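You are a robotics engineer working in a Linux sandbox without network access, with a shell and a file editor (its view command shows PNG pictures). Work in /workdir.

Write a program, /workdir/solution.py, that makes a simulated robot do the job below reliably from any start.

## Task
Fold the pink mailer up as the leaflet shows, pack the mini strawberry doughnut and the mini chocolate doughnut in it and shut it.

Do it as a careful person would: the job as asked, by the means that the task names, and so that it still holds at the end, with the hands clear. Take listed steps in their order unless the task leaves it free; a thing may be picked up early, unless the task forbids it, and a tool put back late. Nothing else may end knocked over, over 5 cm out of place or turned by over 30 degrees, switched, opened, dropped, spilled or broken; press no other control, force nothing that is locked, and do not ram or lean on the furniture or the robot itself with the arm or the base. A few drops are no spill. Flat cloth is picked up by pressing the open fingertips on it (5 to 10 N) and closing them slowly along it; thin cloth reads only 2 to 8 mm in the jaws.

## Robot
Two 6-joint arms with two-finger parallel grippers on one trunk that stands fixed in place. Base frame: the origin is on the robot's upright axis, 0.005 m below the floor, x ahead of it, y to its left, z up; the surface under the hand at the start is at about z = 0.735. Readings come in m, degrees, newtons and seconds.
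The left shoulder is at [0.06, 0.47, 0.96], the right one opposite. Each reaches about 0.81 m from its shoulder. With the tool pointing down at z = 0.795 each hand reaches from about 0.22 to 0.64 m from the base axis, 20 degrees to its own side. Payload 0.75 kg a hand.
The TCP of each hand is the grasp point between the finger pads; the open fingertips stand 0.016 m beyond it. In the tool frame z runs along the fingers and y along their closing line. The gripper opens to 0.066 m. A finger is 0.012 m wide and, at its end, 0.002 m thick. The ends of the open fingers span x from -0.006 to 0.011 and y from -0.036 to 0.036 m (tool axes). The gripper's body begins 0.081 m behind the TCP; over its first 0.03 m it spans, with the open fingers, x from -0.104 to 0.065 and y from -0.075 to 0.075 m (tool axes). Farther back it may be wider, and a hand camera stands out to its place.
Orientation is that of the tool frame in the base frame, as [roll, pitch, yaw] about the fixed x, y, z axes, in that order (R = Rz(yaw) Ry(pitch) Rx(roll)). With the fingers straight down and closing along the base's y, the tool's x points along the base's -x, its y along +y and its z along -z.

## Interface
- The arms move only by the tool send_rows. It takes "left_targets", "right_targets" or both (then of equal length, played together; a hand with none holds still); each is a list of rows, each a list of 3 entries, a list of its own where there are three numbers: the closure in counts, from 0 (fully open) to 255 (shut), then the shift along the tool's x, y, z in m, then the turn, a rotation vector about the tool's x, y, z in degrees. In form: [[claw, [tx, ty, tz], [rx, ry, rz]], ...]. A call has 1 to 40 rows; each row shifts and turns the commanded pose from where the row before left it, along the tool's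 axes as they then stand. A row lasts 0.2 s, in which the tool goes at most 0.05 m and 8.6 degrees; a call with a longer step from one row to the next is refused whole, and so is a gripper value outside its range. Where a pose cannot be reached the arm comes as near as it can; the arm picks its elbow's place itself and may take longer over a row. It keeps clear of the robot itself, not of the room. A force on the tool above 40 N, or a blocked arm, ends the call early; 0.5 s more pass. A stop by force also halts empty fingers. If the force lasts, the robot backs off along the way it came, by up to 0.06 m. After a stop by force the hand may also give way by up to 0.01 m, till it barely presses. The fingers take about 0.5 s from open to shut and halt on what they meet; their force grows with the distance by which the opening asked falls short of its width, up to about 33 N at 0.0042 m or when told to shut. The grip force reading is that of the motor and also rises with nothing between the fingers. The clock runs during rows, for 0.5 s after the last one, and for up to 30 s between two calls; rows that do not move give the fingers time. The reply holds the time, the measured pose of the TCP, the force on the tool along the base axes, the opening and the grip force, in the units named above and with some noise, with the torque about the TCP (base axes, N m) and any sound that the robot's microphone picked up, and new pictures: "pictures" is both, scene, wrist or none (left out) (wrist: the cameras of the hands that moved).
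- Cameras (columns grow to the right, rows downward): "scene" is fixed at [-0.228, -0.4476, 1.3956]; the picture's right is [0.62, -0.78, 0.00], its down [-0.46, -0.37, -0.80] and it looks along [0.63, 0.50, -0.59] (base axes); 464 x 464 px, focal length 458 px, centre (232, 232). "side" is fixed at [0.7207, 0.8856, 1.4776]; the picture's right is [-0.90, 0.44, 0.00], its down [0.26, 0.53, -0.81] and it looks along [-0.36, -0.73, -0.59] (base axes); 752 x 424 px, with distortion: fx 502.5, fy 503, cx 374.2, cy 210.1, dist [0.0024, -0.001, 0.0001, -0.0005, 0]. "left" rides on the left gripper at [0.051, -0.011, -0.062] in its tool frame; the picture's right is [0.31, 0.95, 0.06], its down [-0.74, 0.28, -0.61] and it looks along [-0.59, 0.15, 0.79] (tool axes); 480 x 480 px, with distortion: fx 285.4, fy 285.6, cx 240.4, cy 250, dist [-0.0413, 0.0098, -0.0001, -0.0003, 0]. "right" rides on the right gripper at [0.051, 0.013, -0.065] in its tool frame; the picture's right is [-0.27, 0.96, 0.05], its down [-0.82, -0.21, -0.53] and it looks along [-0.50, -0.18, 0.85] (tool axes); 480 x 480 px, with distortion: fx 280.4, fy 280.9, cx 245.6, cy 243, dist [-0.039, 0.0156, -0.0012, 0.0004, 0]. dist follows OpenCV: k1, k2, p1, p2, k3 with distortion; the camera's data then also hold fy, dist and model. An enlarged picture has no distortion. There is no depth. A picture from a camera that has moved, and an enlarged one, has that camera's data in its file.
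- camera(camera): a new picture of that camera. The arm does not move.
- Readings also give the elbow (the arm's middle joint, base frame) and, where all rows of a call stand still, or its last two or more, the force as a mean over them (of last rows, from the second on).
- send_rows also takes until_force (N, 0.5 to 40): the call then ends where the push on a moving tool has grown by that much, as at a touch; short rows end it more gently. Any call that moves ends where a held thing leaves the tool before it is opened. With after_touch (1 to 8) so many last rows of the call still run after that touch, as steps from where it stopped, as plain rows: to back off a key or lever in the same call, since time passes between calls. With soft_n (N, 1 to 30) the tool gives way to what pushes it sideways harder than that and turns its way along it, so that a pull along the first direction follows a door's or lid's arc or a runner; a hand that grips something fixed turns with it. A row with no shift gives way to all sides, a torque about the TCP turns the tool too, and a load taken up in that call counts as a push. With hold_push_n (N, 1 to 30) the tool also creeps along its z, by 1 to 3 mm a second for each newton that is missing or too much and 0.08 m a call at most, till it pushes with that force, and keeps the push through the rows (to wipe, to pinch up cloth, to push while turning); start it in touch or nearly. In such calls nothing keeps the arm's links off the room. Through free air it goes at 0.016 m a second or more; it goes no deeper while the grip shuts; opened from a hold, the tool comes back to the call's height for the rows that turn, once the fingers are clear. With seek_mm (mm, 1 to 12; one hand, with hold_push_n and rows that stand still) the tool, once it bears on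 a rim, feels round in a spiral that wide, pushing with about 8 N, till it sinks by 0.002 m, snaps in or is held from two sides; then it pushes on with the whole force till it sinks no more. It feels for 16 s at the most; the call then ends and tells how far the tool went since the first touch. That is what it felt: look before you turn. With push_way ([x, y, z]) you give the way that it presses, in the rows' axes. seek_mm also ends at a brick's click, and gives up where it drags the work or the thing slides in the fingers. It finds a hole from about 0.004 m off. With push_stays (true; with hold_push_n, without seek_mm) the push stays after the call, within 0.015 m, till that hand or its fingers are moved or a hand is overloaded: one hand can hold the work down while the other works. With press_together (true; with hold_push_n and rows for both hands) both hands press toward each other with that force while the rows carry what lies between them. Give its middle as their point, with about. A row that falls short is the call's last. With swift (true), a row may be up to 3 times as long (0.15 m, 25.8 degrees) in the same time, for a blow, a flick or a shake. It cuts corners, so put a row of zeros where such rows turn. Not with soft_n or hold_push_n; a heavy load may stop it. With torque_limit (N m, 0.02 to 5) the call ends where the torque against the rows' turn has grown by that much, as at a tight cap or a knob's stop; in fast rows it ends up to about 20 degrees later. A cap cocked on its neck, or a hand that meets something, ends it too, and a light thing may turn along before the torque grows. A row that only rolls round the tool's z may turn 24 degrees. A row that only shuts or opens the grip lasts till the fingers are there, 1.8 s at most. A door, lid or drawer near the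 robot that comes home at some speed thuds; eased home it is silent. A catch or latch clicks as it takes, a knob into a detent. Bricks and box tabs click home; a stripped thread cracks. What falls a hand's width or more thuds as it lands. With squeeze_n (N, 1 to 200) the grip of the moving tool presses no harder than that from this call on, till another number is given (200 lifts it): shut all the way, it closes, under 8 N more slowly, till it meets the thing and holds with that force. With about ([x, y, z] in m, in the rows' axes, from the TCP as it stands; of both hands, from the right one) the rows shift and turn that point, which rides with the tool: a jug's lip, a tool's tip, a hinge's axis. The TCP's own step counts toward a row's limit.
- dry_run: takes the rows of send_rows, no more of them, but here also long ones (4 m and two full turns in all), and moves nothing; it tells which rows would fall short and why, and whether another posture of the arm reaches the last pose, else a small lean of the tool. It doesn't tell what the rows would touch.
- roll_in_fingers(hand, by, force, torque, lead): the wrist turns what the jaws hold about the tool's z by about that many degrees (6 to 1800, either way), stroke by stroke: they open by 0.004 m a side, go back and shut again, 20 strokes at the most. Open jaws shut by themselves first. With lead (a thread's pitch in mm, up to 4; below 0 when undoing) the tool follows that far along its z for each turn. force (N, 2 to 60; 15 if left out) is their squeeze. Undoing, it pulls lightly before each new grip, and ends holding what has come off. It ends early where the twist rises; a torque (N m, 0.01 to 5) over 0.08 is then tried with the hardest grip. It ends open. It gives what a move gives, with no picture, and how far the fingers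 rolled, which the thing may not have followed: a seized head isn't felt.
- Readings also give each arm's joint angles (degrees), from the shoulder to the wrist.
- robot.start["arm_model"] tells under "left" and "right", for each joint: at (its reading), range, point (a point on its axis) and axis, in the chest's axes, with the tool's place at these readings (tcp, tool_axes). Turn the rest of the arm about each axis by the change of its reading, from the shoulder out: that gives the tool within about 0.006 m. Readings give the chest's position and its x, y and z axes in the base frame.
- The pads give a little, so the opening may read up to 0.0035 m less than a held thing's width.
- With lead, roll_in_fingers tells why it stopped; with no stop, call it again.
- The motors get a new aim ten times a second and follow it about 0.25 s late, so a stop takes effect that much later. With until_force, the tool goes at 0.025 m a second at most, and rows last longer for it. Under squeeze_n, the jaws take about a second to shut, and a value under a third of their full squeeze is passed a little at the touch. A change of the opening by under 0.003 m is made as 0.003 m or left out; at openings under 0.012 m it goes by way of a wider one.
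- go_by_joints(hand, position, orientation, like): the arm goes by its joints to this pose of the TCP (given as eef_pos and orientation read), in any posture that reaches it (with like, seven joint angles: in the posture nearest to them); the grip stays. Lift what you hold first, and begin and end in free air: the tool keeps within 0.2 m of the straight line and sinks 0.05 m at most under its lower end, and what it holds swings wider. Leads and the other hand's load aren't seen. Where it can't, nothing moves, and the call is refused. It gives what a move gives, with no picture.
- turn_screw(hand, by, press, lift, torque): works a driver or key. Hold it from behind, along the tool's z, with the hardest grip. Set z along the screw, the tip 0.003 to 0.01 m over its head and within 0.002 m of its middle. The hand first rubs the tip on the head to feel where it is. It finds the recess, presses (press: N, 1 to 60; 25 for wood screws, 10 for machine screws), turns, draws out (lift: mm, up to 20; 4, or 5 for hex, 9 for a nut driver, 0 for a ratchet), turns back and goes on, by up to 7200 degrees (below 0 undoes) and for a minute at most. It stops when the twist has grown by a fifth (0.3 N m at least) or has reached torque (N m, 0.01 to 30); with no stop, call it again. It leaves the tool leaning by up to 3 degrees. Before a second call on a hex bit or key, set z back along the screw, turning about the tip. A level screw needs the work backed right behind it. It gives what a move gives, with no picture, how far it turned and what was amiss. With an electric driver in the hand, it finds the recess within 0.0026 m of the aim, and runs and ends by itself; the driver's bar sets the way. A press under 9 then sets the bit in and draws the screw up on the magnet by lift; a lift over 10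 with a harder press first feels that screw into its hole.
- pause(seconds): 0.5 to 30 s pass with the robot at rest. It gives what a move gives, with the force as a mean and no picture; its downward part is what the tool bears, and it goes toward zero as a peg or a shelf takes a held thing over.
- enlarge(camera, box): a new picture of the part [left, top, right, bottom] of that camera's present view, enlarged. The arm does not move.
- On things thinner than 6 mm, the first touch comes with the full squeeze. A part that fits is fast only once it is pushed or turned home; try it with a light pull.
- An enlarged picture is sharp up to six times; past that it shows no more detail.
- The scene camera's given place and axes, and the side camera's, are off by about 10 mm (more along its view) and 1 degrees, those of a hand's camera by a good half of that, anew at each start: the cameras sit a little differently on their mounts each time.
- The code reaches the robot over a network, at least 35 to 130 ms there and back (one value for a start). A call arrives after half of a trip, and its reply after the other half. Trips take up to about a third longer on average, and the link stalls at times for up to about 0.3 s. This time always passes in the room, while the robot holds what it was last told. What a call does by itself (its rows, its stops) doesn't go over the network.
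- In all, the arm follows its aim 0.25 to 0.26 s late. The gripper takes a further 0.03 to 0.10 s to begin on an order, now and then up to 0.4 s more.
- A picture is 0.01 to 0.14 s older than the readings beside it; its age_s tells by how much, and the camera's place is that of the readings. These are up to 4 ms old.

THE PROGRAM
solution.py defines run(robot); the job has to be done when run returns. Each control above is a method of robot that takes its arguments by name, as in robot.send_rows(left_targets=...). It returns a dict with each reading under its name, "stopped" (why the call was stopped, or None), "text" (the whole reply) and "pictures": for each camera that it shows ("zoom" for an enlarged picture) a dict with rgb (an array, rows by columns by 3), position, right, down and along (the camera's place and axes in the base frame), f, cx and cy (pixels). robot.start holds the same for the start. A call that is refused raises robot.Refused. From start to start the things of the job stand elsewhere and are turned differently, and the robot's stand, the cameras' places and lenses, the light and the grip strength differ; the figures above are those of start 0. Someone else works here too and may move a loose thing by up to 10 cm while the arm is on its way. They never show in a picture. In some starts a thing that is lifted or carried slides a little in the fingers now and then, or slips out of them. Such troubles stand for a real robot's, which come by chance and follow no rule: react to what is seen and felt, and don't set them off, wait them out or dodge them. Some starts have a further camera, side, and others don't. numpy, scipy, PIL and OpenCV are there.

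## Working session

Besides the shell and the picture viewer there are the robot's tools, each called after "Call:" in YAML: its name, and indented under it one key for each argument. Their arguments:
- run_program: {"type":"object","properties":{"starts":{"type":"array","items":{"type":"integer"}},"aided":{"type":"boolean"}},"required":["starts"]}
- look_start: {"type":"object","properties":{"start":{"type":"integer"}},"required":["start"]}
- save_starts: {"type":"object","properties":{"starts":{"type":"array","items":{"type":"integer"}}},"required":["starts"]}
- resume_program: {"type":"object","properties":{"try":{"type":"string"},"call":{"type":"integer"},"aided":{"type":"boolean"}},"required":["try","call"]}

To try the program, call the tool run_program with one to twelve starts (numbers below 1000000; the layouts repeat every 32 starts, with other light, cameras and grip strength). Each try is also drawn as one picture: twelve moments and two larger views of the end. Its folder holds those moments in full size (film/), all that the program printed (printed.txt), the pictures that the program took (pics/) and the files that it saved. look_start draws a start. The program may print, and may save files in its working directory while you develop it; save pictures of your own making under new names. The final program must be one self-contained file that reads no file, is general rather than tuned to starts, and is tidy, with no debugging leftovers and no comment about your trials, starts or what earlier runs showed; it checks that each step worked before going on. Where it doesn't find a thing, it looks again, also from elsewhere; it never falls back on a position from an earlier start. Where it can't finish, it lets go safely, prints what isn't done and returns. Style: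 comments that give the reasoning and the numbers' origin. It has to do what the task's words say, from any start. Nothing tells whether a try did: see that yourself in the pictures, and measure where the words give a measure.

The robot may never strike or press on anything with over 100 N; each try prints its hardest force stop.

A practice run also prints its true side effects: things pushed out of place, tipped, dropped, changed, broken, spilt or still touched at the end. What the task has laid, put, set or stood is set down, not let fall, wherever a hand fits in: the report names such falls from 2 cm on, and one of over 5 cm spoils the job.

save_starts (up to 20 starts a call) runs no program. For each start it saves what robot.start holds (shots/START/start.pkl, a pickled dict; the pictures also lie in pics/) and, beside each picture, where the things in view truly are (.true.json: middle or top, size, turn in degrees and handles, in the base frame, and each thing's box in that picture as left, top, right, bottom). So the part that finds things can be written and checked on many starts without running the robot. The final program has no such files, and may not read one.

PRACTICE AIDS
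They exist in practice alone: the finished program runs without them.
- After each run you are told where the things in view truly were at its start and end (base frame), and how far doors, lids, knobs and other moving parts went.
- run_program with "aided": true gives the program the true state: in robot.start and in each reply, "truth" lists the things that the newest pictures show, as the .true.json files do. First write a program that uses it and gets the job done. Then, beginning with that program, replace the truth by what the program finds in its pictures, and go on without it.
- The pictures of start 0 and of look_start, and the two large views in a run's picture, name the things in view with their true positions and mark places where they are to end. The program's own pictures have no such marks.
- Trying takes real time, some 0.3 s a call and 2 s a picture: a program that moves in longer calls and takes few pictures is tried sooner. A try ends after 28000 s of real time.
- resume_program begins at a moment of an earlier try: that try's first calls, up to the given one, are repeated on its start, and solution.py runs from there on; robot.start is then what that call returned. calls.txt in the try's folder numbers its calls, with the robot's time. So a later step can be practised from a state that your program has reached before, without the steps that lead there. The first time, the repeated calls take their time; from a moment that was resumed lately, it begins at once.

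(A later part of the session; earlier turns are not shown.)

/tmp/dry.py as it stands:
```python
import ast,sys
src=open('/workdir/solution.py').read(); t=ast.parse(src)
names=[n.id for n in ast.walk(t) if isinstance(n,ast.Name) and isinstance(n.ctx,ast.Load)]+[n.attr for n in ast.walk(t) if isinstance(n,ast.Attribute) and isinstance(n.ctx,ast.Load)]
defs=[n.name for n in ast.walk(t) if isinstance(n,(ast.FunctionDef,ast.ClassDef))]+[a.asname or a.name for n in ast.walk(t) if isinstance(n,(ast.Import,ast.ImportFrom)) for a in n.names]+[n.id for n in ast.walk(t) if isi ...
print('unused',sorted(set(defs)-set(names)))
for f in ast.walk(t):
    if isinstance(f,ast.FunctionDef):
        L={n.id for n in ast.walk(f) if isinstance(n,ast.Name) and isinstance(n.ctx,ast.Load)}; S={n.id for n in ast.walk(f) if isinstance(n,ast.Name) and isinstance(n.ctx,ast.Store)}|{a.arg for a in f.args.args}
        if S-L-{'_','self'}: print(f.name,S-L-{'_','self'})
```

Call:
resume_program:
  try: "079_start250"
  call: 357

```text
start 250: the program ran to its end; ended at 897 s after 99 calls; force stops 0; side effects: none; picture: runs/084_start250/film.png
truly, at the start (base frame, m): pink mailer middle [0.337, 0.201, 0.738], turned -95.0 degrees; mini strawberry doughnut middle [0.464, 0.394, 0.751], turned -157.0 degrees; pink mailer inside top [0.341, 0.201, 0.74], turned -95.0 degrees; mini chocolate doughnut middle [0.488, -0.086, 0.751], turned -34.0 degrees; pink mailer left wall top middle [0.351, 0.368, 0.738], turned to -0.0 degrees (shut 90.0, open 0.0); pink mailer left inner wall middle [0.354, 0.406, 0.738], turned to -0.0 degrees (shut 90.0, open 0.0); pink mailer left outer wall middle [0.348, 0.33, 0.738], turned to -0.0 degrees (shut 90.0, open 0.0); pink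 mailer left back ear middle [0.427, 0.305, 0.738], turned to 0.0 degrees (shut 90.0, open 0.0); pink mailer left lid wing middle [0.509, 0.295, 0.738], turned to 0.0 degrees (shut 90.0, open 0.0); pink mailer left front ear middle [0.265, 0.318, 0.738], turned to -0.0 degrees (shut 90.0, open 0.0); pink mailer back wall middle [0.42, 0.194, 0.738], turned to -0.0 degrees (shut 90.0, open 0.0); pink mailer lid middle [0.501, 0.188, 0.738], turned to -0.0 degrees (shut 90.0, open 0.0); pink mailer right inner wall middle [0.321, -0.004, 0.738], turned to -0.0 degrees (shut 90.0, open 0.0); pink mailer front wall middle [0.255, 0.208, 0.738], turned to -0.0 degrees (shut 90.0, open 0.0); pink mailer right wall top middle [0.324, 0.034, 0.738], turned to -0.0 degrees (shut 90.0, open 0.0); pink mailer right outer wall middle [0.327, 0.072, 0.738], turned to -0.0 degrees (shut 90.0, open 0.0)
truly, at the end (base frame, m): pink mailer middle [0.353, 0.027, 0.738], turned -89.0 degrees; mini strawberry doughnut middle [0.464, 0.394, 0.751], turned -157.0 degrees; pink mailer inside top [0.357, 0.027, 0.74], turned -89.0 degrees; mini chocolate doughnut middle [0.521, -0.152, 0.751], turned -34.0 degrees; pink mailer left lid wing middle [0.449, 0.137, 0.842], turned to -0.0 degrees (shut 90.0, open 0.0); pink mailer right lid wing middle [0.452, -0.079, 0.842], turned to -0.0 degrees (shut 90.0, open 0.0); pink mailer left front ear middle [0.301, 0.137, 0.772], turned to 9.8 degrees (shut 90.0, open 0.0); pink mailer right front ear middle [0.3, -0.085, 0.771], turned to -0.8 degrees (shut 90.0, open 0.0); pink mailer left inner wall middle [0.35, 0.233, 0.739], turned to 0.0 degrees (shut 90.0, open 0.0); pink mailer left back ear middle [0.395, 0.117, 0.778], turned to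 91.3 degrees (shut 90.0, open 0.0); pink mailer right inner wall middle [0.356, -0.179, 0.738], turned to 0.1 degrees (shut 90.0, open 0.0); pink mailer left wall top middle [0.35, 0.195, 0.738], turned to 1.0 degrees (shut 90.0, open 0.0); pink mailer right wall top middle [0.356, -0.141, 0.738], turned to -0.0 degrees (shut 90.0, open 0.0); pink mailer right back ear middle [0.417, -0.083, 0.768], turned to -1.2 degrees (shut 90.0, open 0.0); pink mailer tuck flap middle [0.485, 0.029, 0.913], turned to -0.2 degrees (shut 90.0, open 0.0); pink mailer left outer wall middle [0.351, 0.156, 0.738], turned to -0.0 degrees (shut 90.0, open 0.0)
truly, parts that move: pink mailer left wall top turns from 90 (shut) to 0 (open) degrees: -0 at the start, -0 to 1.2 on the way, 1 at the end; pink mailer left inner wall turns from 90 (shut) to 0 (open) degrees: -0 at the start, -0 to 0.1 on the way, 0 at the end; pink mailer left outer wall turns from 90 (shut) to 0 (open) degrees: -0 at the start, -0 to 0.9 on the way, -0 at the end; pink mailer left back ear turns from 90 (shut) to 0 (open) degrees: 0 at the start, -4.3 to 155.6 on the way, 91.3 at the end; pink mailer left lid wing turns from 90 (shut) to 0 (open) degrees: 0 at the start, 0 to 0 on the way, -0 at the end; pink mailer left front ear turns from 90 (shut) to 0 (open) degrees: -0 at the start, -0 to 9.8 on the way, 9.8 at the end; pink mailer back wall turns from 90 (shut) to 0 (open) degrees: -0 at the start, -0 to 137 on the way, 64.2 at the end; pink mailer lid turns from 90 (shut) to 0 (open) degrees: -0 at the start, -0.2 to 0.5 on the way, 0.1 at the end
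```

```bash
cd /workdir && cut -c1-150 runs/084_start250/log.txt | head -30; dev/final
```

```text
exp#359 0.81 (359.6 32.8 1.0) front=75 back=52 lid=-4 flap=-1 Lfe=5 Lbe=6 Lw=1 Lo=1 Rbe=1 Ro=-3 Rt=3 Ri=3
topple#370 0.95 TOPPLED(359.4 32.5 1.4) front=79 back=48 lid=-0 Lfe=9 Lbe=13 Lw=-0 Ro=-0 Rt=0 Ri=0
tip_back#385 0.83 (360.5 32.5 1.1) front=73 back=50 lid=-2 Lbe=18 Lo=-1 Rbe=1 Ro=-3 Rt=3 Ri=3
topple#396 0.96 TOPPLED(360.6 32.2 1.3) front=79 back=47 lid=0 Lbe=15 Lt=-1 Ro=-0 Rt=0 Ri=0
tip_back#411 0.83 (361.8 32.8 1.1) front=76 back=50 lid=-2 Lfe=7 Lbe=20 Rfe=-4 Ro=-2 Rt=3 Ri=2
 peak#419 e[-1. -2.  2.] w1.9
 down#420 e[3. 0. 3.] w1.9
fold_wall#429 0.82 (365.4 33.3 0.9) front=74 back=72 flap=2 Rbe=-1
hold_front#435 0.82 (354.5 27.2 0.4) front=87 back=69 Lw=-0 Ro=-2
 round#442 e[ 2. -1.  1.] w0.0
fold_ear#451 0.91 (353.7 26.3 0.9) back=64 Lbe=90 Ro=-0 Rt=1 Ri=-0
```

```bash
cd /workdir && dev/final && python3 /tmp/dry.py && mkdir -p keep/src085 && cp src/*.py keep/src085/ && cp solution.py keep/final085.py; cat dev/dry.py | head -20; OMP_NUM_THREADS=1 timeout 300 python3 dev/planx.py 2000 2001 | cut -c1-200
```

```text
unused ['_', '__call__', '__mul__']
warmth {'green'}
lack_of_blue {'red'}
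paleness {'green'}
step {'seated'}
exec(open('/workdir/dev/mock.py').read())
s=open('/workdir/solution.py').read(); exec(s[s.index('def dev_run'):]); run(Mock())
2000 l[587 -19] 3 b[305 -38  3] place [360 -30] side -1 [435 -300]>[500 -310]
2001 l[650 -134] -6 b[350 -73 -6] place [354 -30] side -1 [518 101]>[520 150] slide[-40 43  6]
```

Call:
run_program:
  starts: [225,226,230,238,239,241,246,247,248,251,252,282]

```text
start 225: the program ran to its end; ended at 1422 s after 673 calls; force stops 0; side effects: none; picture: runs/085_start225/film.png
truly, at the start (base frame, m): pink mailer middle [0.282, 0.1, 0.74], turned -78.0 degrees; mini strawberry doughnut middle [0.438, -0.132, 0.753], turned -66.0 degrees; pink mailer inside top [0.286, 0.101, 0.741], turned -78.0 degrees; mini chocolate doughnut middle [0.461, 0.337, 0.753], turned 117.0 degrees; pink mailer right outer wall middle [0.31, -0.026, 0.74], turned to -0.0 degrees (shut 90.0, open 0.0); pink mailer right front ear middle [0.226, -0.026, 0.74], turned to -0.0 degrees (shut 90.0, open 0.0); pink mailer right wall top middle [0.318, -0.064, 0.74], turned to -0.0 degrees (shut 90.0, open 0.0); pink mailer right back ear middle [0.386, 0.009, 0.74], turned to 0.0 degrees (shut 90.0, open 0.0); pink mailer right inner wall middle [0.326, -0.101, 0.74], turned to -0.0 degrees (shut 90.0, open 0.0); pink mailer front wall middle [0.201, 0.082, 0.74], turned to -0.0 degrees (shut 90.0, open 0.0); pink mailer left lid wing middle [0.418, 0.24, 0.74], turned to 0.0 degrees (shut 90.0, open 0.0); pink mailer back wall middle [0.363, 0.118, 0.74], turned to -0.0 degrees (shut 90.0, open 0.0); pink mailer left back ear middle [0.338, 0.226, 0.74], turned to 0.0 degrees (shut 90.0, open 0.0);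 pink mailer left wall top middle [0.246, 0.264, 0.74], turned to -0.0 degrees (shut 90.0, open 0.0); pink mailer left inner wall middle [0.238, 0.301, 0.74], turned to -0.0 degrees (shut 90.0, open 0.0); pink mailer right lid wing middle [0.465, 0.03, 0.74], turned to 0.0 degrees (shut 90.0, open 0.0)
truly, at the end (base frame, m): pink mailer middle [0.351, 0.042, 0.74], turned -88.0 degrees; mini strawberry doughnut middle [0.353, 0.0, 0.756], turned -90.0 degrees; pink mailer inside top [0.355, 0.042, 0.741], turned -88.0 degrees; mini chocolate doughnut middle [0.353, 0.083, 0.756], turned 92.0 degrees; pink mailer left wall top middle [0.348, 0.132, 0.811], turned to 94.8 degrees (shut 90.0, open 0.0); pink mailer right wall top middle [0.354, -0.048, 0.811], turned to 94.5 degrees (shut 90.0, open 0.0); pink mailer left outer wall middle [0.347, 0.135, 0.776], turned to 89.6 degrees (shut 90.0, open 0.0); pink mailer left lid wing middle [0.351, 0.119, 0.783], turned to 101.2 degrees (shut 90.0, open 0.0); pink mailer left inner wall middle [0.348, 0.128, 0.776], turned to 84.6 degrees (shut 90.0, open 0.0); pink mailer left front ear middle [0.32, 0.131, 0.774], turned to 89.4 degrees (shut 90.0, open 0.0); pink mailer right outer wall middle [0.355, -0.052, 0.776], turned to 89.6 degrees (shut 90.0, open 0.0); pink mailer left back ear middle [0.374, 0.133, 0.773], turned to 89.4 degrees (shut 90.0, open 0.0); pink mailer right lid wing middle [0.357, -0.035, 0.783], turned to 100.8 degrees (shut 90.0, open 0.0); pink mailer right front ear middle [0.327, -0.049, 0.774], turned to 89.4 degrees (shut 90.0, open 0.0); pink mailer right inner wall middle [0.354, -0.044, 0.776], turned to 84.9 degrees (shut 90.0, open 0.0); pink mailer right back ear middle [0.38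, -0.047, 0.773], turned to 89.4 degrees (shut 90.0, open 0.0)
truly, parts that move: pink mailer right outer wall turns from 90 (shut) to 0 (open) degrees: -0 at the start, -0 to 90.4 on the way, 89.6 at the end; pink mailer right front ear turns from 90 (shut) to 0 (open) degrees: -0 at the start, -0.6 to 160.2 on the way, 89.4 at the end; pink mailer right wall top turns from 90 (shut) to 0 (open) degrees: -0 at the start, -0 to 99.6 on the way, 94.5 at the end; pink mailer right back ear turns from 90 (shut) to 0 (open) degrees: 0 at the start, -2 to 154.6 on the way, 89.4 at the end; pink mailer right inner wall turns from 90 (shut) to 0 (open) degrees: -0 at the start, -0 to 109.7 on the way, 84.9 at the end; pink mailer front wall turns from 90 (shut) to 0 (open) degrees: -0 at the start, -0 to 135.3 on the way, 89.3 at the end; pink mailer left lid wing turns from 90 (shut) to 0 (open) degrees: 0 at the start, -1.5 to 172 on the way, 101.2 at the end; pink mailer back wall turns from 90 (shut) to 0 (open) degrees: -0 at the start, -0 to 135.9 on the way, 91.1 at the end

start 226: the program ran to its end; ended at 1408 s after 654 calls; force stops 0; side effects: none; picture: runs/085_start226/film.png
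truly, at the start (base frame, m): pink mailer middle [0.271, -0.044, 0.729], turned -91.0 degrees; mini strawberry doughnut middle [0.351, -0.298, 0.742], turned 116.0 degrees; pink mailer inside top [0.275, -0.044, 0.731], turned -91.0 degrees; mini chocolate doughnut middle [0.452, 0.161, 0.742], turned 64.0 degrees; pink mailer right back ear middle [0.35, -0.157, 0.729], turned to 0.0 degrees (shut 90.0, open 0.0); pink mailer right inner wall middle [0.266, -0.25, 0.729], turned to -0.0 degrees (shut 90.0, open 0.0); pink mailer right wall top middle [0.267, -0.212, 0.729], turned to -0.0 degrees (shut 90.0, open 0.0); pink mailer right outer wall middle [0.268, -0.173, 0.729], turned to -0.0 degrees (shut 90.0, open 0.0); pink mailer right lid wing middle [0.431, -0.156, 0.729], turned to 0.0 degrees (shut 90.0, open 0.0); pink mailer right front ear middle [0.187, -0.153, 0.729], turned to -0.0 degrees (shut 90.0, open 0.0); pink mailer back wall middle [0.354, -0.046, 0.729], turned to -0.0 degrees (shut 90.0, open 0.0); pink mailer left back ear middle [0.355, 0.065, 0.729], turned to 0.0 degrees (shut 90.0, open 0.0); pink mailer left wall top middle [0.275, 0.124, 0.729], turned to -0.0 degrees (shut 90.0, open 0.0); pink mailer left outer wall middle [0.274, 0.085, 0.729], turned to -0.0 degrees (shut 90.0, open 0.0); pink mailer lid middle [0.435, -0.048, 0.729], turned to -0.0 degrees (shut 90.0, open 0.0); pink mailer left inner wall middle [0.276, 0.162, 0.729], turned to -0.0 degrees (shut 90.0, open 0.0)
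truly, at the end (base frame, m): pink mailer middle [0.371, 0.049, 0.729], turned -93.0 degrees; mini strawberry doughnut middle [0.37, 0.013, 0.745], turned 177.0 degrees; pink mailer inside top [0.375, 0.049, 0.731], turned -93.0 degrees; mini chocolate doughnut middle [0.371, 0.086, 0.745], turned 89.0 degrees; pink mailer right wall top middle [0.367, -0.041, 0.8], turned to 94.8 degrees (shut 90.0, open 0.0); pink mailer left wall top middle [0.376, 0.139, 0.8], turned to 94.7 degrees (shut 90.0, open 0.0); pink mailer right outer wall middle [0.367, -0.045, 0.765], turned to 89.6 degrees (shut 90.0, open 0.0); pink mailer right lid wing middle [0.371, -0.028, 0.773], turned to 101.0 degrees (shut 90.0, open 0.0); pink mailer right inner wall middle [0.368, -0.037, 0.765], turned to 84.6 degrees (shut 90.0, open 0.0); pink mailer left outer wall middle [0.376, 0.142, 0.765], turned to 89.6 degrees (shut 90.0, open 0.0); pink mailer right back ear middle [0.393, -0.042, 0.763], turned to 89.4 degrees (shut 90.0, open 0.0); pink mailer left lid wing middle [0.378, 0.126, 0.773], turned to 99.6 degrees (shut 90.0, open 0.0); pink mailer left inner wall middle [0.375, 0.135, 0.765], turned to 84.7 degrees (shut 90.0, open 0.0); pink mailer left back ear middle [0.402, 0.138, 0.763], turned to 89.4 degrees (shut 90.0, open 0.0); pink mailer lid middle [0.372, 0.049, 0.798], turned to 91.5 degrees (shut 90.0, open 0.0); pink mailer back wall middle [0.418, 0.047, 0.765], turned to 91.1 degrees (shut 90.0, open 0.0)
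truly, parts that move: pink mailer right back ear turns from 90 (shut) to 0 (open) degrees: 0 at the start, -2.9 to 152.3 on the way, 89.4 at the end; pink mailer right inner wall turns from 90 (shut) to 0 (open) degrees: -0 at the start, -0 to 110 on the way, 84.6 at the end; pink mailer right wall top turns from 90 (shut) to 0 (open) degrees: -0 at the start, -0.1 to 98.9 on the way, 94.8 at the end; pink mailer right outer wall turns from 90 (shut) to 0 (open) degrees: -0 at the start, -0 to 90.6 on the way, 89.6 at the end; pink mailer right lid wing turns from 90 (shut) to 0 (open) degrees: 0 at the start, -3 to 171.7 on the way, 101 at the end; pink mailer right front ear turns from 90 (shut) to 0 (open) degrees: -0 at the start, -1.4 to 168.6 on the way, 89.4 at the end; pink mailer back wall turns from 90 (shut) to 0 (open) degrees: -0 at the start, -0 to 136.7 on the way, 91.1 at the end; pink mailer left back ear turns from 90 (shut) to 0 (open) degrees: 0 at the start, -2.6 to 152.1 on the way, 89.4 at the end

start 230: the program ran to its end; ended at 1325 s after 628 calls; force stops 0; side effects: none; picture: runs/085_start230/film.png
truly, at the start (base frame, m): pink mailer middle [0.28, 0.017, 0.728], turned -109.0 degrees; mini strawberry doughnut middle [0.472, -0.26, 0.741], turned 52.0 degrees; pink mailer inside top [0.284, 0.016, 0.729], turned -109.0 degrees; mini chocolate doughnut middle [0.51, 0.193, 0.741], turned 140.0 degrees; pink mailer left outer wall middle [0.321, 0.139, 0.728], turned to -0.0 degrees (shut 90.0, open 0.0); pink mailer left back ear middle [0.392, 0.096, 0.728], turned to 0.0 degrees (shut 90.0, open 0.0); pink mailer left wall top middle [0.334, 0.176, 0.728], turned to -0.0 degrees (shut 90.0, open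 0.0); pink mailer left inner wall middle [0.346, 0.212, 0.728], turned to -0.0 degrees (shut 90.0, open 0.0); pink mailer right back ear middle [0.322, -0.114, 0.728], turned to 0.0 degrees (shut 90.0, open 0.0); pink mailer left front ear middle [0.238, 0.148, 0.728], turned to -0.0 degrees (shut 90.0, open 0.0); pink mailer back wall middle [0.359, -0.01, 0.728], turned to -0.0 degrees (shut 90.0, open 0.0); pink mailer right lid wing middle [0.4, -0.137, 0.728], turned to 0.0 degrees (shut 90.0, open 0.0); pink mailer left lid wing middle [0.469, 0.067, 0.728], turned to 0.0 degrees (shut 90.0, open 0.0); pink mailer right outer wall middle [0.239, -0.105, 0.728], turned to -0.0 degrees (shut 90.0, open 0.0); pink mailer right wall top middle [0.226, -0.142, 0.728], turned to -0.0 degrees (shut 90.0, open 0.0); pink mailer front wall middle [0.202, 0.043, 0.728], turned to -0.0 degrees (shut 90.0, open 0.0)
truly, at the end (base frame, m): pink mailer middle [0.368, 0.009, 0.728], turned -86.0 degrees; mini strawberry doughnut middle [0.371, -0.025, 0.744], turned 89.0 degrees; pink mailer inside top [0.372, 0.009, 0.729], turned -86.0 degrees; mini chocolate doughnut middle [0.366, 0.049, 0.744], turned 7.0 degrees; pink mailer right wall top middle [0.373, -0.081, 0.798], turned to 94.7 degrees (shut 90.0, open 0.0); pink mailer left wall top middle [0.362, 0.099, 0.798], turned to 94.8 degrees (shut 90.0, open 0.0); pink mailer right outer wall middle [0.374, -0.084, 0.763], turned to 89.6 degrees (shut 90.0, open 0.0); pink mailer right lid wing middle [0.375, -0.068, 0.771], turned to 100.7 degrees (shut 90.0, open 0.0); pink mailer left outer wall middle [0.361, 0.103, 0.763], turned to 89.6 degrees (shut 90.0, open 0.0); pink mailer right inner wall middle [0.373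, -0.077, 0.764], turned to 84.7 degrees (shut 90.0, open 0.0); pink mailer left lid wing middle [0.365, 0.087, 0.771], turned to 100.3 degrees (shut 90.0, open 0.0); pink mailer left inner wall middle [0.362, 0.095, 0.764], turned to 84.6 degrees (shut 90.0, open 0.0); pink mailer right back ear middle [0.399, -0.079, 0.761], turned to 89.4 degrees (shut 90.0, open 0.0); pink mailer left front ear middle [0.335, 0.097, 0.762], turned to 89.4 degrees (shut 90.0, open 0.0); pink mailer left back ear middle [0.388, 0.101, 0.761], turned to 89.4 degrees (shut 90.0, open 0.0); pink mailer lid middle [0.368, 0.009, 0.797], turned to 91.5 degrees (shut 90.0, open 0.0)
truly, parts that move: pink mailer left outer wall turns from 90 (shut) to 0 (open) degrees: -0 at the start, -0 to 90.6 on the way, 89.6 at the end; pink mailer left back ear turns from 90 (shut) to 0 (open) degrees: 0 at the start, -2.2 to 153.4 on the way, 89.4 at the end; pink mailer left wall top turns from 90 (shut) to 0 (open) degrees: -0 at the start, -0 to 99.1 on the way, 94.8 at the end; pink mailer left inner wall turns from 90 (shut) to 0 (open) degrees: -0 at the start, -0 to 108.1 on the way, 84.6 at the end; pink mailer right back ear turns from 90 (shut) to 0 (open) degrees: 0 at the start, -1.9 to 153.6 on the way, 89.4 at the end; pink mailer left front ear turns from 90 (shut) to 0 (open) degrees: -0 at the start, -1 to 166.4 on the way, 89.4 at the end; pink mailer back wall turns from 90 (shut) to 0 (open) degrees: -0 at the start, -0 to 136.1 on the way, 91.1 at the end; pink mailer right lid wing turns from 90 (shut) to 0 (open) degrees: 0 at the start, -15.6 to 171.6 on the way, 100.7 at the end

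start 238: the program ran to its end; ended at 1530 s after 724 calls; force stops 0; side effects: none; picture: runs/085_start238/film.png
truly, at the start (base frame, m): pink mailer middle [0.274, -0.198, 0.741], turned -95.0 degrees; mini strawberry doughnut middle [0.462, -0.446, 0.754], turned 130.0 degrees; pink mailer inside top [0.278, -0.199, 0.743], turned -95.0 degrees; mini chocolate doughnut middle [0.479, 0.036, 0.754], turned 135.0 degrees; pink mailer right inner wall middle [0.257, -0.403, 0.741], turned to -0.0 degrees (shut 90.0, open 0.0); pink mailer right wall top middle [0.26, -0.366, 0.741], turned to -0.0 degrees (shut 90.0, open 0.0); pink mailer right outer wall middle [0.263, -0.327, 0.741], turned to -0.0 degrees (shut 90.0, open 0.0); pink mailer right back ear middle [0.346, -0.316, 0.741], turned to 0.0 degrees (shut 90.0, open 0.0); pink mailer right front ear middle [0.184, -0.302, 0.741], turned to -0.0 degrees (shut 90.0, open 0.0); pink mailer right lid wing middle [0.427, -0.32, 0.741], turned to 0.0 degrees (shut 90.0, open 0.0); pink mailer back wall middle [0.357, -0.205, 0.741], turned to -0.0 degrees (shut 90.0, open 0.0); pink mailer front wall middle [0.192, -0.192, 0.741], turned to -0.0 degrees (shut 90.0, open 0.0); pink mailer lid middle [0.438, -0.212, 0.741], turned to -0.0 degrees (shut 90.0, open 0.0); hopper lid middle [0.27, -0.742, 0.757], turned -94.0 degrees
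truly, at the end (base frame, m): pink mailer middle [0.356, -0.035, 0.742], turned -93.0 degrees; mini strawberry doughnut middle [0.356, -0.077, 0.757], turned 83.0 degrees; pink mailer inside top [0.36, -0.035, 0.743], turned -93.0 degrees; mini chocolate doughnut middle [0.357, 0.007, 0.757], turned 179.0 degrees; pink mailer right wall top middle [0.352, -0.125, 0.812], turned to 94.8 degrees (shut 90.0, open 0.0); pink mailer left wall top middle [0.36, 0.056, 0.812], turned to 94.7 degrees (shut 90.0, open 0.0); pink mailer right outer wall middle [0.352, -0.128, 0.777], turned to 89.6 degrees (shut 90.0, open 0.0); pink mailer right lid wing middle [0.355, -0.112, 0.785], turned to 101.2 degrees (shut 90.0, open 0.0); pink mailer right inner wall middle [0.352, -0.121, 0.777], turned to 84.6 degrees (shut 90.0, open 0.0); pink mailer right front ear middle [0.325, -0.123, 0.776], turned to 89.4 degrees (shut 90.0, open 0.0); pink mailer left outer wall middle [0.361, 0.059, 0.777], turned to 89.6 degrees (shut 90.0, open 0.0); pink mailer right back ear middle [0.378, -0.126, 0.775], turned to 89.4 degrees (shut 90.0, open 0.0); pink mailer left lid wing middle [0.363, 0.043, 0.785], turned to 99.6 degrees (shut 90.0, open 0.0); pink mailer left front ear middle [0.333, 0.057, 0.776], turned to 89.4 degrees (shut 90.0, open 0.0); pink mailer left inner wall middle [0.36, 0.052, 0.777], turned to 84.8 degrees (shut 90.0, open 0.0); pink mailer left back ear middle [0.386, 0.054, 0.775], turned to 89.4 degrees (shut 90.0, open 0.0)
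truly, parts that move: pink mailer right inner wall turns from 90 (shut) to 0 (open) degrees: -0 at the start, -0.2 to 107.5 on the way, 84.6 at the end; pink mailer right wall top turns from 90 (shut) to 0 (open) degrees: -0 at the start, -0 to 99.2 on the way, 94.8 at the end; pink mailer right outer wall turns from 90 (shut) to 0 (open) degrees: -0 at the start, -0 to 90.5 on the way, 89.6 at the end; pink mailer right back ear turns from 90 (shut) to 0 (open) degrees: 0 at the start, -1.8 to 156.2 on the way, 89.4 at the end; pink mailer right front ear turns from 90 (shut) to 0 (open) degrees: -0 at the start, -1.6 to 162 on the way, 89.4 at the end; pink mailer right lid wing turns from 90 (shut) to 0 (open) degrees: 0 at the start, -1.4 to 172 on the way, 101.2 at the end; pink mailer back wall turns from 90 (shut) to 0 (open) degrees: -0 at the start, -0 to 135.8 on the way, 91.1 at the end; pink mailer front wall turns from 90 (shut) to 0 (open) degrees: -0 at the start, -0 to 135.7 on the way, 89.3 at the end

start 239: the program ran to its end; ended at 1465 s after 707 calls; force stops 0; side effects: none; picture: runs/085_start239/film.png
truly, at the start (base frame, m): pink mailer middle [0.348, -0.014, 0.726], turned -94.0 degrees; mini strawberry doughnut middle [0.525, 0.249, 0.739], turned -111.0 degrees; pink mailer inside top [0.352, -0.014, 0.727], turned -94.0 degrees; mini chocolate doughnut middle [0.4, -0.338, 0.739], turned -46.0 degrees; pink mailer left back ear middle [0.437, 0.091, 0.726], turned to 0.0 degrees (shut 90.0, open 0.0); pink mailer left outer wall middle [0.357, 0.115, 0.726], turned to -0.0 degrees (shut 90.0, open 0.0); pink mailer left wall top middle [0.36, 0.154, 0.726], turned to -0.0 degrees (shut 90.0, open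 0.0); pink mailer left inner wall middle [0.362, 0.192, 0.726], turned to -0.0 degrees (shut 90.0, open 0.0); pink mailer left lid wing middle [0.518, 0.083, 0.726], turned to 0.0 degrees (shut 90.0, open 0.0); pink mailer back wall middle [0.431, -0.019, 0.726], turned to -0.0 degrees (shut 90.0, open 0.0); pink mailer left front ear middle [0.275, 0.102, 0.726], turned to -0.0 degrees (shut 90.0, open 0.0); pink mailer lid middle [0.512, -0.025, 0.726], turned to -0.0 degrees (shut 90.0, open 0.0); pink mailer front wall middle [0.266, -0.008, 0.726], turned to -0.0 degrees (shut 90.0, open 0.0); pink mailer right inner wall middle [0.334, -0.219, 0.726], turned to -0.0 degrees (shut 90.0, open 0.0); pink mailer right wall top middle [0.337, -0.181, 0.726], turned to -0.0 degrees (shut 90.0, open 0.0); pink mailer right outer wall middle [0.339, -0.142, 0.726], turned to -0.0 degrees (shut 90.0, open 0.0)
truly, at the end (base frame, m): pink mailer middle [0.368, -0.006, 0.726], turned -87.0 degrees; mini strawberry doughnut middle [0.37, 0.034, 0.742], turned -175.0 degrees; pink mailer inside top [0.372, -0.006, 0.727], turned -87.0 degrees; mini chocolate doughnut middle [0.37, -0.041, 0.742], turned -87.0 degrees; pink mailer right wall top middle [0.373, -0.096, 0.796], turned to 94.7 degrees (shut 90.0, open 0.0); pink mailer left wall top middle [0.363, 0.084, 0.796], turned to 94.8 degrees (shut 90.0, open 0.0); pink mailer right outer wall middle [0.373, -0.099, 0.761], turned to 89.6 degrees (shut 90.0, open 0.0); pink mailer left outer wall middle [0.363, 0.087, 0.761], turned to 89.6 degrees (shut 90.0, open 0.0); pink mailer right lid wing middle [0.375, -0.083, 0.769], turned to 99.8 degrees (shut 90.0, open 0.0); pink mailer right front ear middle [0.346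, -0.097, 0.76], turned to 89.4 degrees (shut 90.0, open 0.0); pink mailer left lid wing middle [0.366, 0.072, 0.769], turned to 98.5 degrees (shut 90.0, open 0.0); pink mailer right inner wall middle [0.373, -0.092, 0.762], turned to 84.7 degrees (shut 90.0, open 0.0); pink mailer left inner wall middle [0.363, 0.08, 0.762], turned to 84.6 degrees (shut 90.0, open 0.0); pink mailer left front ear middle [0.336, 0.083, 0.76], turned to 89.4 degrees (shut 90.0, open 0.0); pink mailer left back ear middle [0.389, 0.085, 0.759], turned to 89.4 degrees (shut 90.0, open 0.0); pink mailer right back ear middle [0.399, -0.095, 0.759], turned to 89.4 degrees (shut 90.0, open 0.0)
truly, parts that move: pink mailer left back ear turns from 90 (shut) to 0 (open) degrees: 0 at the start, -3.1 to 150.9 on the way, 89.4 at the end; pink mailer left outer wall turns from 90 (shut) to 0 (open) degrees: -0 at the start, -0 to 90.8 on the way, 89.6 at the end; pink mailer left wall top turns from 90 (shut) to 0 (open) degrees: -0 at the start, -0 to 99.2 on the way, 94.8 at the end; pink mailer left inner wall turns from 90 (shut) to 0 (open) degrees: -0 at the start, -0 to 102.4 on the way, 84.6 at the end; pink mailer left lid wing turns from 90 (shut) to 0 (open) degrees: 0 at the start, -2.9 to 167.9 on the way, 98.5 at the end; pink mailer back wall turns from 90 (shut) to 0 (open) degrees: -0 at the start, -0 to 136.8 on the way, 91.1 at the end; pink mailer left front ear turns from 90 (shut) to 0 (open) degrees: -0 at the start, -0.9 to 169.8 on the way, 89.4 at the end; pink mailer lid turns from 90 (shut) to 0 (open) degrees: -0 at the start, -3.2 to 91.5 on the way, 91.5 at the end
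Trying again: the mailer is not seen as it should be

start 241: the program ran to its end; ended at 1586 s after 791 calls; force stops 0; side effects: none; picture: runs/085_start241/film.png
truly, at the start (base frame, m): pink mailer middle [0.315, 0.11, 0.74], turned -82.0 degrees; mini strawberry doughnut middle [0.522, -0.174, 0.753], turned -170.0 degrees; pink mailer inside top [0.319, 0.111, 0.741], turned -82.0 degrees; mini chocolate doughnut middle [0.459, 0.32, 0.753], turned -112.0 degrees; draining board middle [0.497, -0.7, 0.747], turned -87.0 degrees; hopper lid middle [0.41, -0.519, 0.755], turned -66.0 degrees; pink mailer left back ear middle [0.381, 0.231, 0.74], turned to 0.0 degrees (shut 90.0, open 0.0); pink mailer left outer wall middle [0.298, 0.238, 0.74], turned to -0.0 degrees (shut 90.0, open 0.0); pink mailer left wall top middle [0.293, 0.276, 0.74], turned to -0.0 degrees (shut 90.0, open 0.0); filler base middle [0.489, -0.926, 0.769], turned -87.0 degrees; pink mailer left inner wall middle [0.288, 0.314, 0.74], turned to -0.0 degrees (shut 90.0, open 0.0); pink mailer back wall middle [0.398, 0.121, 0.74], turned to -0.0 degrees (shut 90.0, open 0.0); pink mailer left lid wing middle [0.463, 0.238, 0.74], turned to 0.0 degrees (shut 90.0, open 0.0); pink mailer left front ear middle [0.22, 0.209, 0.74], turned to -0.0 degrees (shut 90.0, open 0.0); pink mailer lid middle [0.478, 0.132, 0.74], turned to -0.0 degrees (shut 90.0, open 0.0); pink mailer front wall middle [0.233, 0.099, 0.74], turned to -0.0 degrees (shut 90.0, open 0.0)
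truly, at the end (base frame, m): pink mailer middle [0.362, 0.042, 0.74], turned -86.0 degrees; mini strawberry doughnut middle [0.366, 0.001, 0.756], turned -178.0 degrees; pink mailer inside top [0.366, 0.042, 0.741], turned -86.0 degrees; mini chocolate doughnut middle [0.359, 0.081, 0.756], turned -174.0 degrees; pink mailer left wall top middle [0.355, 0.132, 0.811], turned to 94.6 degrees (shut 90.0, open 0.0); pink mailer right wall top middle [0.368, -0.048, 0.811], turned to 94.8 degrees (shut 90.0, open 0.0); pink mailer left outer wall middle [0.355, 0.135, 0.776], turned to 89.6 degrees (shut 90.0, open 0.0); pink mailer left lid wing middle [0.359, 0.12, 0.783], turned to 99.2 degrees (shut 90.0, open 0.0); pink mailer left inner wall middle [0.356, 0.128, 0.776], turned to 84.8 degrees (shut 90.0, open 0.0); pink mailer left back ear middle [0.381, 0.133, 0.773], turned to 89.4 degrees (shut 90.0, open 0.0); pink mailer left front ear middle [0.328, 0.13, 0.774], turned to 89.4 degrees (shut 90.0, open 0.0); pink mailer right outer wall middle [0.368, -0.052, 0.776], turned to 89.6 degrees (shut 90.0, open 0.0); pink mailer right front ear middle [0.341, -0.05, 0.774], turned to 89.4 degrees (shut 90.0, open 0.0); pink mailer right lid wing middle [0.37, -0.036, 0.783], turned to 99.8 degrees (shut 90.0, open 0.0); pink mailer right inner wall middle [0.367, -0.044, 0.776], turned to 84.6 degrees (shut 90.0, open 0.0); pink mailer right back ear middle [0.394, -0.046, 0.773], turned to 89.4 degrees (shut 90.0, open 0.0)
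truly, parts that move: pink mailer left back ear turns from 90 (shut) to 0 (open) degrees: 0 at the start, -4.1 to 157.3 on the way, 89.4 at the end; pink mailer left outer wall turns from 90 (shut) to 0 (open) degrees: -0 at the start, -0 to 90.5 on the way, 89.6 at the end; pink mailer left wall top turns from 90 (shut) to 0 (open) degrees: -0 at the start, -0.1 to 99.5 on the way, 94.6 at the end; pink mailer left inner wall turns from 90 (shut) to 0 (open) degrees: -0 at the start, -0 to 100.2 on the way, 84.8 at the end; pink mailer back wall turns from 90 (shut) to 0 (open) degrees: -0 at the start, -0 to 137 on the way, 91.1 at the end; pink mailer left lid wing turns from 90 (shut) to 0 (open) degrees: 0 at the start, -16 to 169 on the way, 99.2 at the end; pink mailer left front ear turns from 90 (shut) to 0 (open) degrees: -0 at the start, -1.3 to 161.5 on the way, 89.4 at the end; pink mailer lid turns from 90 (shut) to 0 (open) degrees: -0 at the start, -2.7 to 91.5 on the way, 91.5 at the end
Trying again: a doughnut has been missed or has slipped

start 246: the program ran to its end; ended at 1464 s after 709 calls; force stops 0; side effects: none; picture: runs/085_start246/film.png
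truly, at the start (base frame, m): pink mailer middle [0.275, -0.093, 0.726], turned -107.0 degrees; mini strawberry doughnut middle [0.418, 0.084, 0.739], turned -17.0 degrees; pink mailer inside top [0.279, -0.094, 0.728], turned -107.0 degrees; mini chocolate doughnut middle [0.313, -0.335, 0.739], turned 128.0 degrees; pink mailer left outer wall middle [0.312, 0.03, 0.726], turned to -0.0 degrees (shut 90.0, open 0.0); pink mailer left wall top middle [0.323, 0.068, 0.726], turned to -0.0 degrees (shut 90.0, open 0.0); pink mailer left back ear middle [0.385, -0.011, 0.726], turned to 0.0 degrees (shut 90.0, open 0.0); pink mailer left inner wall middle [0.334, 0.104, 0.726], turned to -0.0 degrees (shut 90.0, open 0.0); pink mailer left front ear middle [0.229, 0.036, 0.726], turned to -0.0 degrees (shut 90.0, open 0.0); pink mailer left lid wing middle [0.462, -0.037, 0.726], turned to 0.0 degrees (shut 90.0, open 0.0); pink mailer right lid wing middle [0.4, -0.243, 0.726], turned to 0.0 degrees (shut 90.0, open 0.0); pink mailer back wall middle [0.355, -0.117, 0.726], turned to -0.0 degrees (shut 90.0, open 0.0); pink mailer right back ear middle [0.321, -0.223, 0.726], turned to 0.0 degrees (shut 90.0, open 0.0); pink mailer front wall middle [0.196, -0.069, 0.726], turned to -0.0 degrees (shut 90.0, open 0.0); pink mailer lid middle [0.433, -0.14, 0.726], turned to -0.0 degrees (shut 90.0, open 0.0); pink mailer right inner wall middle [0.216, -0.29, 0.726], turned to -0.0 degrees (shut 90.0, open 0.0)
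truly, at the end (base frame, m): pink mailer middle [0.352, -0.016, 0.726], turned -92.0 degrees; mini strawberry doughnut middle [0.351, 0.024, 0.742], turned -1.0 degrees; pink mailer inside top [0.356, -0.016, 0.728], turned -92.0 degrees; mini chocolate doughnut middle [0.352, -0.054, 0.742], turned 175.0 degrees; pink mailer right wall top middle [0.348, -0.106, 0.797], turned to 94.8 degrees (shut 90.0, open 0.0); pink mailer left wall top middle [0.355, 0.074, 0.797], turned to 94.7 degrees (shut 90.0, open 0.0); pink mailer right outer wall middle [0.348, -0.11, 0.762], turned to 89.6 degrees (shut 90.0, open 0.0); pink mailer right lid wing middle [0.351, -0.093, 0.77], turned to 101.1 degrees (shut 90.0, open 0.0); pink mailer right inner wall middle [0.348, -0.102, 0.762], turned to 84.6 degrees (shut 90.0, open 0.0); pink mailer right back ear middle [0.374, -0.107, 0.76], turned to 89.4 degrees (shut 90.0, open 0.0); pink mailer left outer wall middle [0.355, 0.077, 0.762], turned to 89.6 degrees (shut 90.0, open 0.0); pink mailer left lid wing middle [0.357, 0.061, 0.77], turned to 100.8 degrees (shut 90.0, open 0.0); pink mailer left front ear middle [0.328, 0.075, 0.76], turned to 89.4 degrees (shut 90.0, open 0.0); pink mailer left inner wall middle [0.355, 0.07, 0.762], turned to 84.7 degrees (shut 90.0, open 0.0); pink mailer left back ear middle [0.381, 0.073, 0.76], turned to 89.4 degrees (shut 90.0, open 0.0); pink mailer lid middle [0.352, -0.016, 0.795], turned to 91.5 degrees (shut 90.0, open 0.0)
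truly, parts that move: pink mailer left outer wall turns from 90 (shut) to 0 (open) degrees: -0 at the start, -0 to 90.4 on the way, 89.6 at the end; pink mailer left wall top turns from 90 (shut) to 0 (open) degrees: -0 at the start, -0 to 99.1 on the way, 94.7 at the end; pink mailer left back ear turns from 90 (shut) to 0 (open) degrees: 0 at the start, -1.9 to 155 on the way, 89.4 at the end; pink mailer left inner wall turns from 90 (shut) to 0 (open) degrees: -0 at the start, -0 to 108 on the way, 84.7 at the end; pink mailer left front ear turns from 90 (shut) to 0 (open) degrees: -0 at the start, -0.6 to 160.2 on the way, 89.4 at the end; pink mailer left lid wing turns from 90 (shut) to 0 (open) degrees: 0 at the start, -17.9 to 171.6 on the way, 100.8 at the end; pink mailer right lid wing turns from 90 (shut) to 0 (open) degrees: 0 at the start, -1.3 to 172 on the way, 101.1 at the end; pink mailer back wall turns from 90 (shut) to 0 (open) degrees: -0 at the start, -0 to 136.1 on the way, 91.1 at the end
Trying again: a doughnut has been moved

start 247: the program ran to its end; ended at 1396 s after 660 calls; force stops 0; side effects: none; picture: runs/085_start247/film.png
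truly, at the start (base frame, m): pink mailer middle [0.231, -0.011, 0.729], turned -99.0 degrees; mini strawberry doughnut middle [0.321, -0.313, 0.742], turned 21.0 degrees; pink mailer inside top [0.235, -0.012, 0.731], turned -99.0 degrees; mini chocolate doughnut middle [0.33, 0.278, 0.742], turned 57.0 degrees; pink mailer right back ear middle [0.295, -0.133, 0.729], turned to 0.0 degrees (shut 90.0, open 0.0); pink mailer right lid wing middle [0.376, -0.143, 0.729], turned to 0.0 degrees (shut 90.0, open 0.0); pink mailer right outer wall middle [0.211, -0.139, 0.729], turned to -0.0 degrees (shut 90.0, open 0.0); pink mailer back wall middle [0.314, -0.024, 0.729], turned to -0.0 degrees (shut 90.0, open 0.0); pink mailer right wall top middle [0.205, -0.177, 0.729], turned to -0.0 degrees (shut 90.0, open 0.0); pink mailer lid middle [0.394, -0.037, 0.729], turned to -0.0 degrees (shut 90.0, open 0.0); pink mailer right inner wall middle [0.199, -0.215, 0.729], turned to -0.0 degrees (shut 90.0, open 0.0); pink mailer left back ear middle [0.329, 0.085, 0.729], turned to 0.0 degrees (shut 90.0, open 0.0); pink mailer left outer wall middle [0.251, 0.116, 0.729], turned to -0.0 degrees (shut 90.0, open 0.0); pink mailer left wall top middle [0.257, 0.154, 0.729], turned to -0.0 degrees (shut 90.0, open 0.0); pink mailer left lid wing middle [0.409, 0.07, 0.729], turned to 0.0 degrees (shut 90.0, open 0.0); pink mailer left inner wall middle [0.263, 0.192, 0.729], turned to -0.0 degrees (shut 90.0, open 0.0)
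truly, at the end (base frame, m): pink mailer middle [0.354, -0.001, 0.729], turned -90.0 degrees; mini strawberry doughnut middle [0.354, -0.037, 0.745], turned -1.0 degrees; pink mailer inside top [0.358, -0.001, 0.731], turned -90.0 degrees; mini chocolate doughnut middle [0.351, 0.038, 0.745], turned 93.0 degrees; pink mailer right wall top middle [0.354, -0.091, 0.8], turned to 94.8 degrees (shut 90.0, open 0.0); pink mailer left wall top middle [0.354, 0.089, 0.8], turned to 94.7 degrees (shut 90.0, open 0.0); pink mailer right outer wall middle [0.354, -0.095, 0.765], turned to 89.6 degrees (shut 90.0, open 0.0); pink mailer right lid wing middle [0.357, -0.078, 0.773], turned to 101.1 degrees (shut 90.0, open 0.0); pink mailer right inner wall middle [0.354, -0.087, 0.765], turned to 84.6 degrees (shut 90.0, open 0.0); pink mailer left outer wall middle [0.354, 0.092, 0.765], turned to 89.6 degrees (shut 90.0, open 0.0); pink mailer right back ear middle [0.38, -0.091, 0.763], turned to 89.4 degrees (shut 90.0, open 0.0); pink mailer left lid wing middle [0.357, 0.076, 0.773], turned to 100.0 degrees (shut 90.0, open 0.0); pink mailer left inner wall middle [0.354, 0.085, 0.765], turned to 84.7 degrees (shut 90.0, open 0.0); pink mailer left front ear middle [0.327, 0.089, 0.763], turned to 89.5 degrees (shut 90.0, open 0.0); pink mailer left back ear middle [0.38, 0.089, 0.763], turned to 89.4 degrees (shut 90.0, open 0.0); pink mailer lid middle [0.354, -0.001, 0.798], turned to 91.5 degrees (shut 90.0, open 0.0)
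truly, parts that move: pink mailer right back ear turns from 90 (shut) to 0 (open) degrees: 0 at the start, -2.9 to 154.8 on the way, 89.4 at the end; pink mailer right lid wing turns from 90 (shut) to 0 (open) degrees: 0 at the start, -2.3 to 172 on the way, 101.1 at the end; pink mailer right outer wall turns from 90 (shut) to 0 (open) degrees: -0 at the start, -0 to 90.6 on the way, 89.6 at the end; pink mailer back wall turns from 90 (shut) to 0 (open) degrees: -0 at the start, -0 to 136.6 on the way, 91.1 at the end; pink mailer right wall top turns from 90 (shut) to 0 (open) degrees: -0 at the start, -0.1 to 99.3 on the way, 94.8 at the end; pink mailer lid turns from 90 (shut) to 0 (open) degrees: -0 at the start, -2.8 to 91.5 on the way, 91.5 at the end; pink mailer right inner wall turns from 90 (shut) to 0 (open) degrees: -0 at the start, -0 to 99.6 on the way, 84.6 at the end; pink mailer left back ear turns from 90 (shut) to 0 (open) degrees: 0 at the start, -2.6 to 156 on the way, 89.4 at the end

start 248: the program ran to its end; ended at 1354 s after 631 calls; force stops 0; side effects: none; picture: runs/085_start248/film.png
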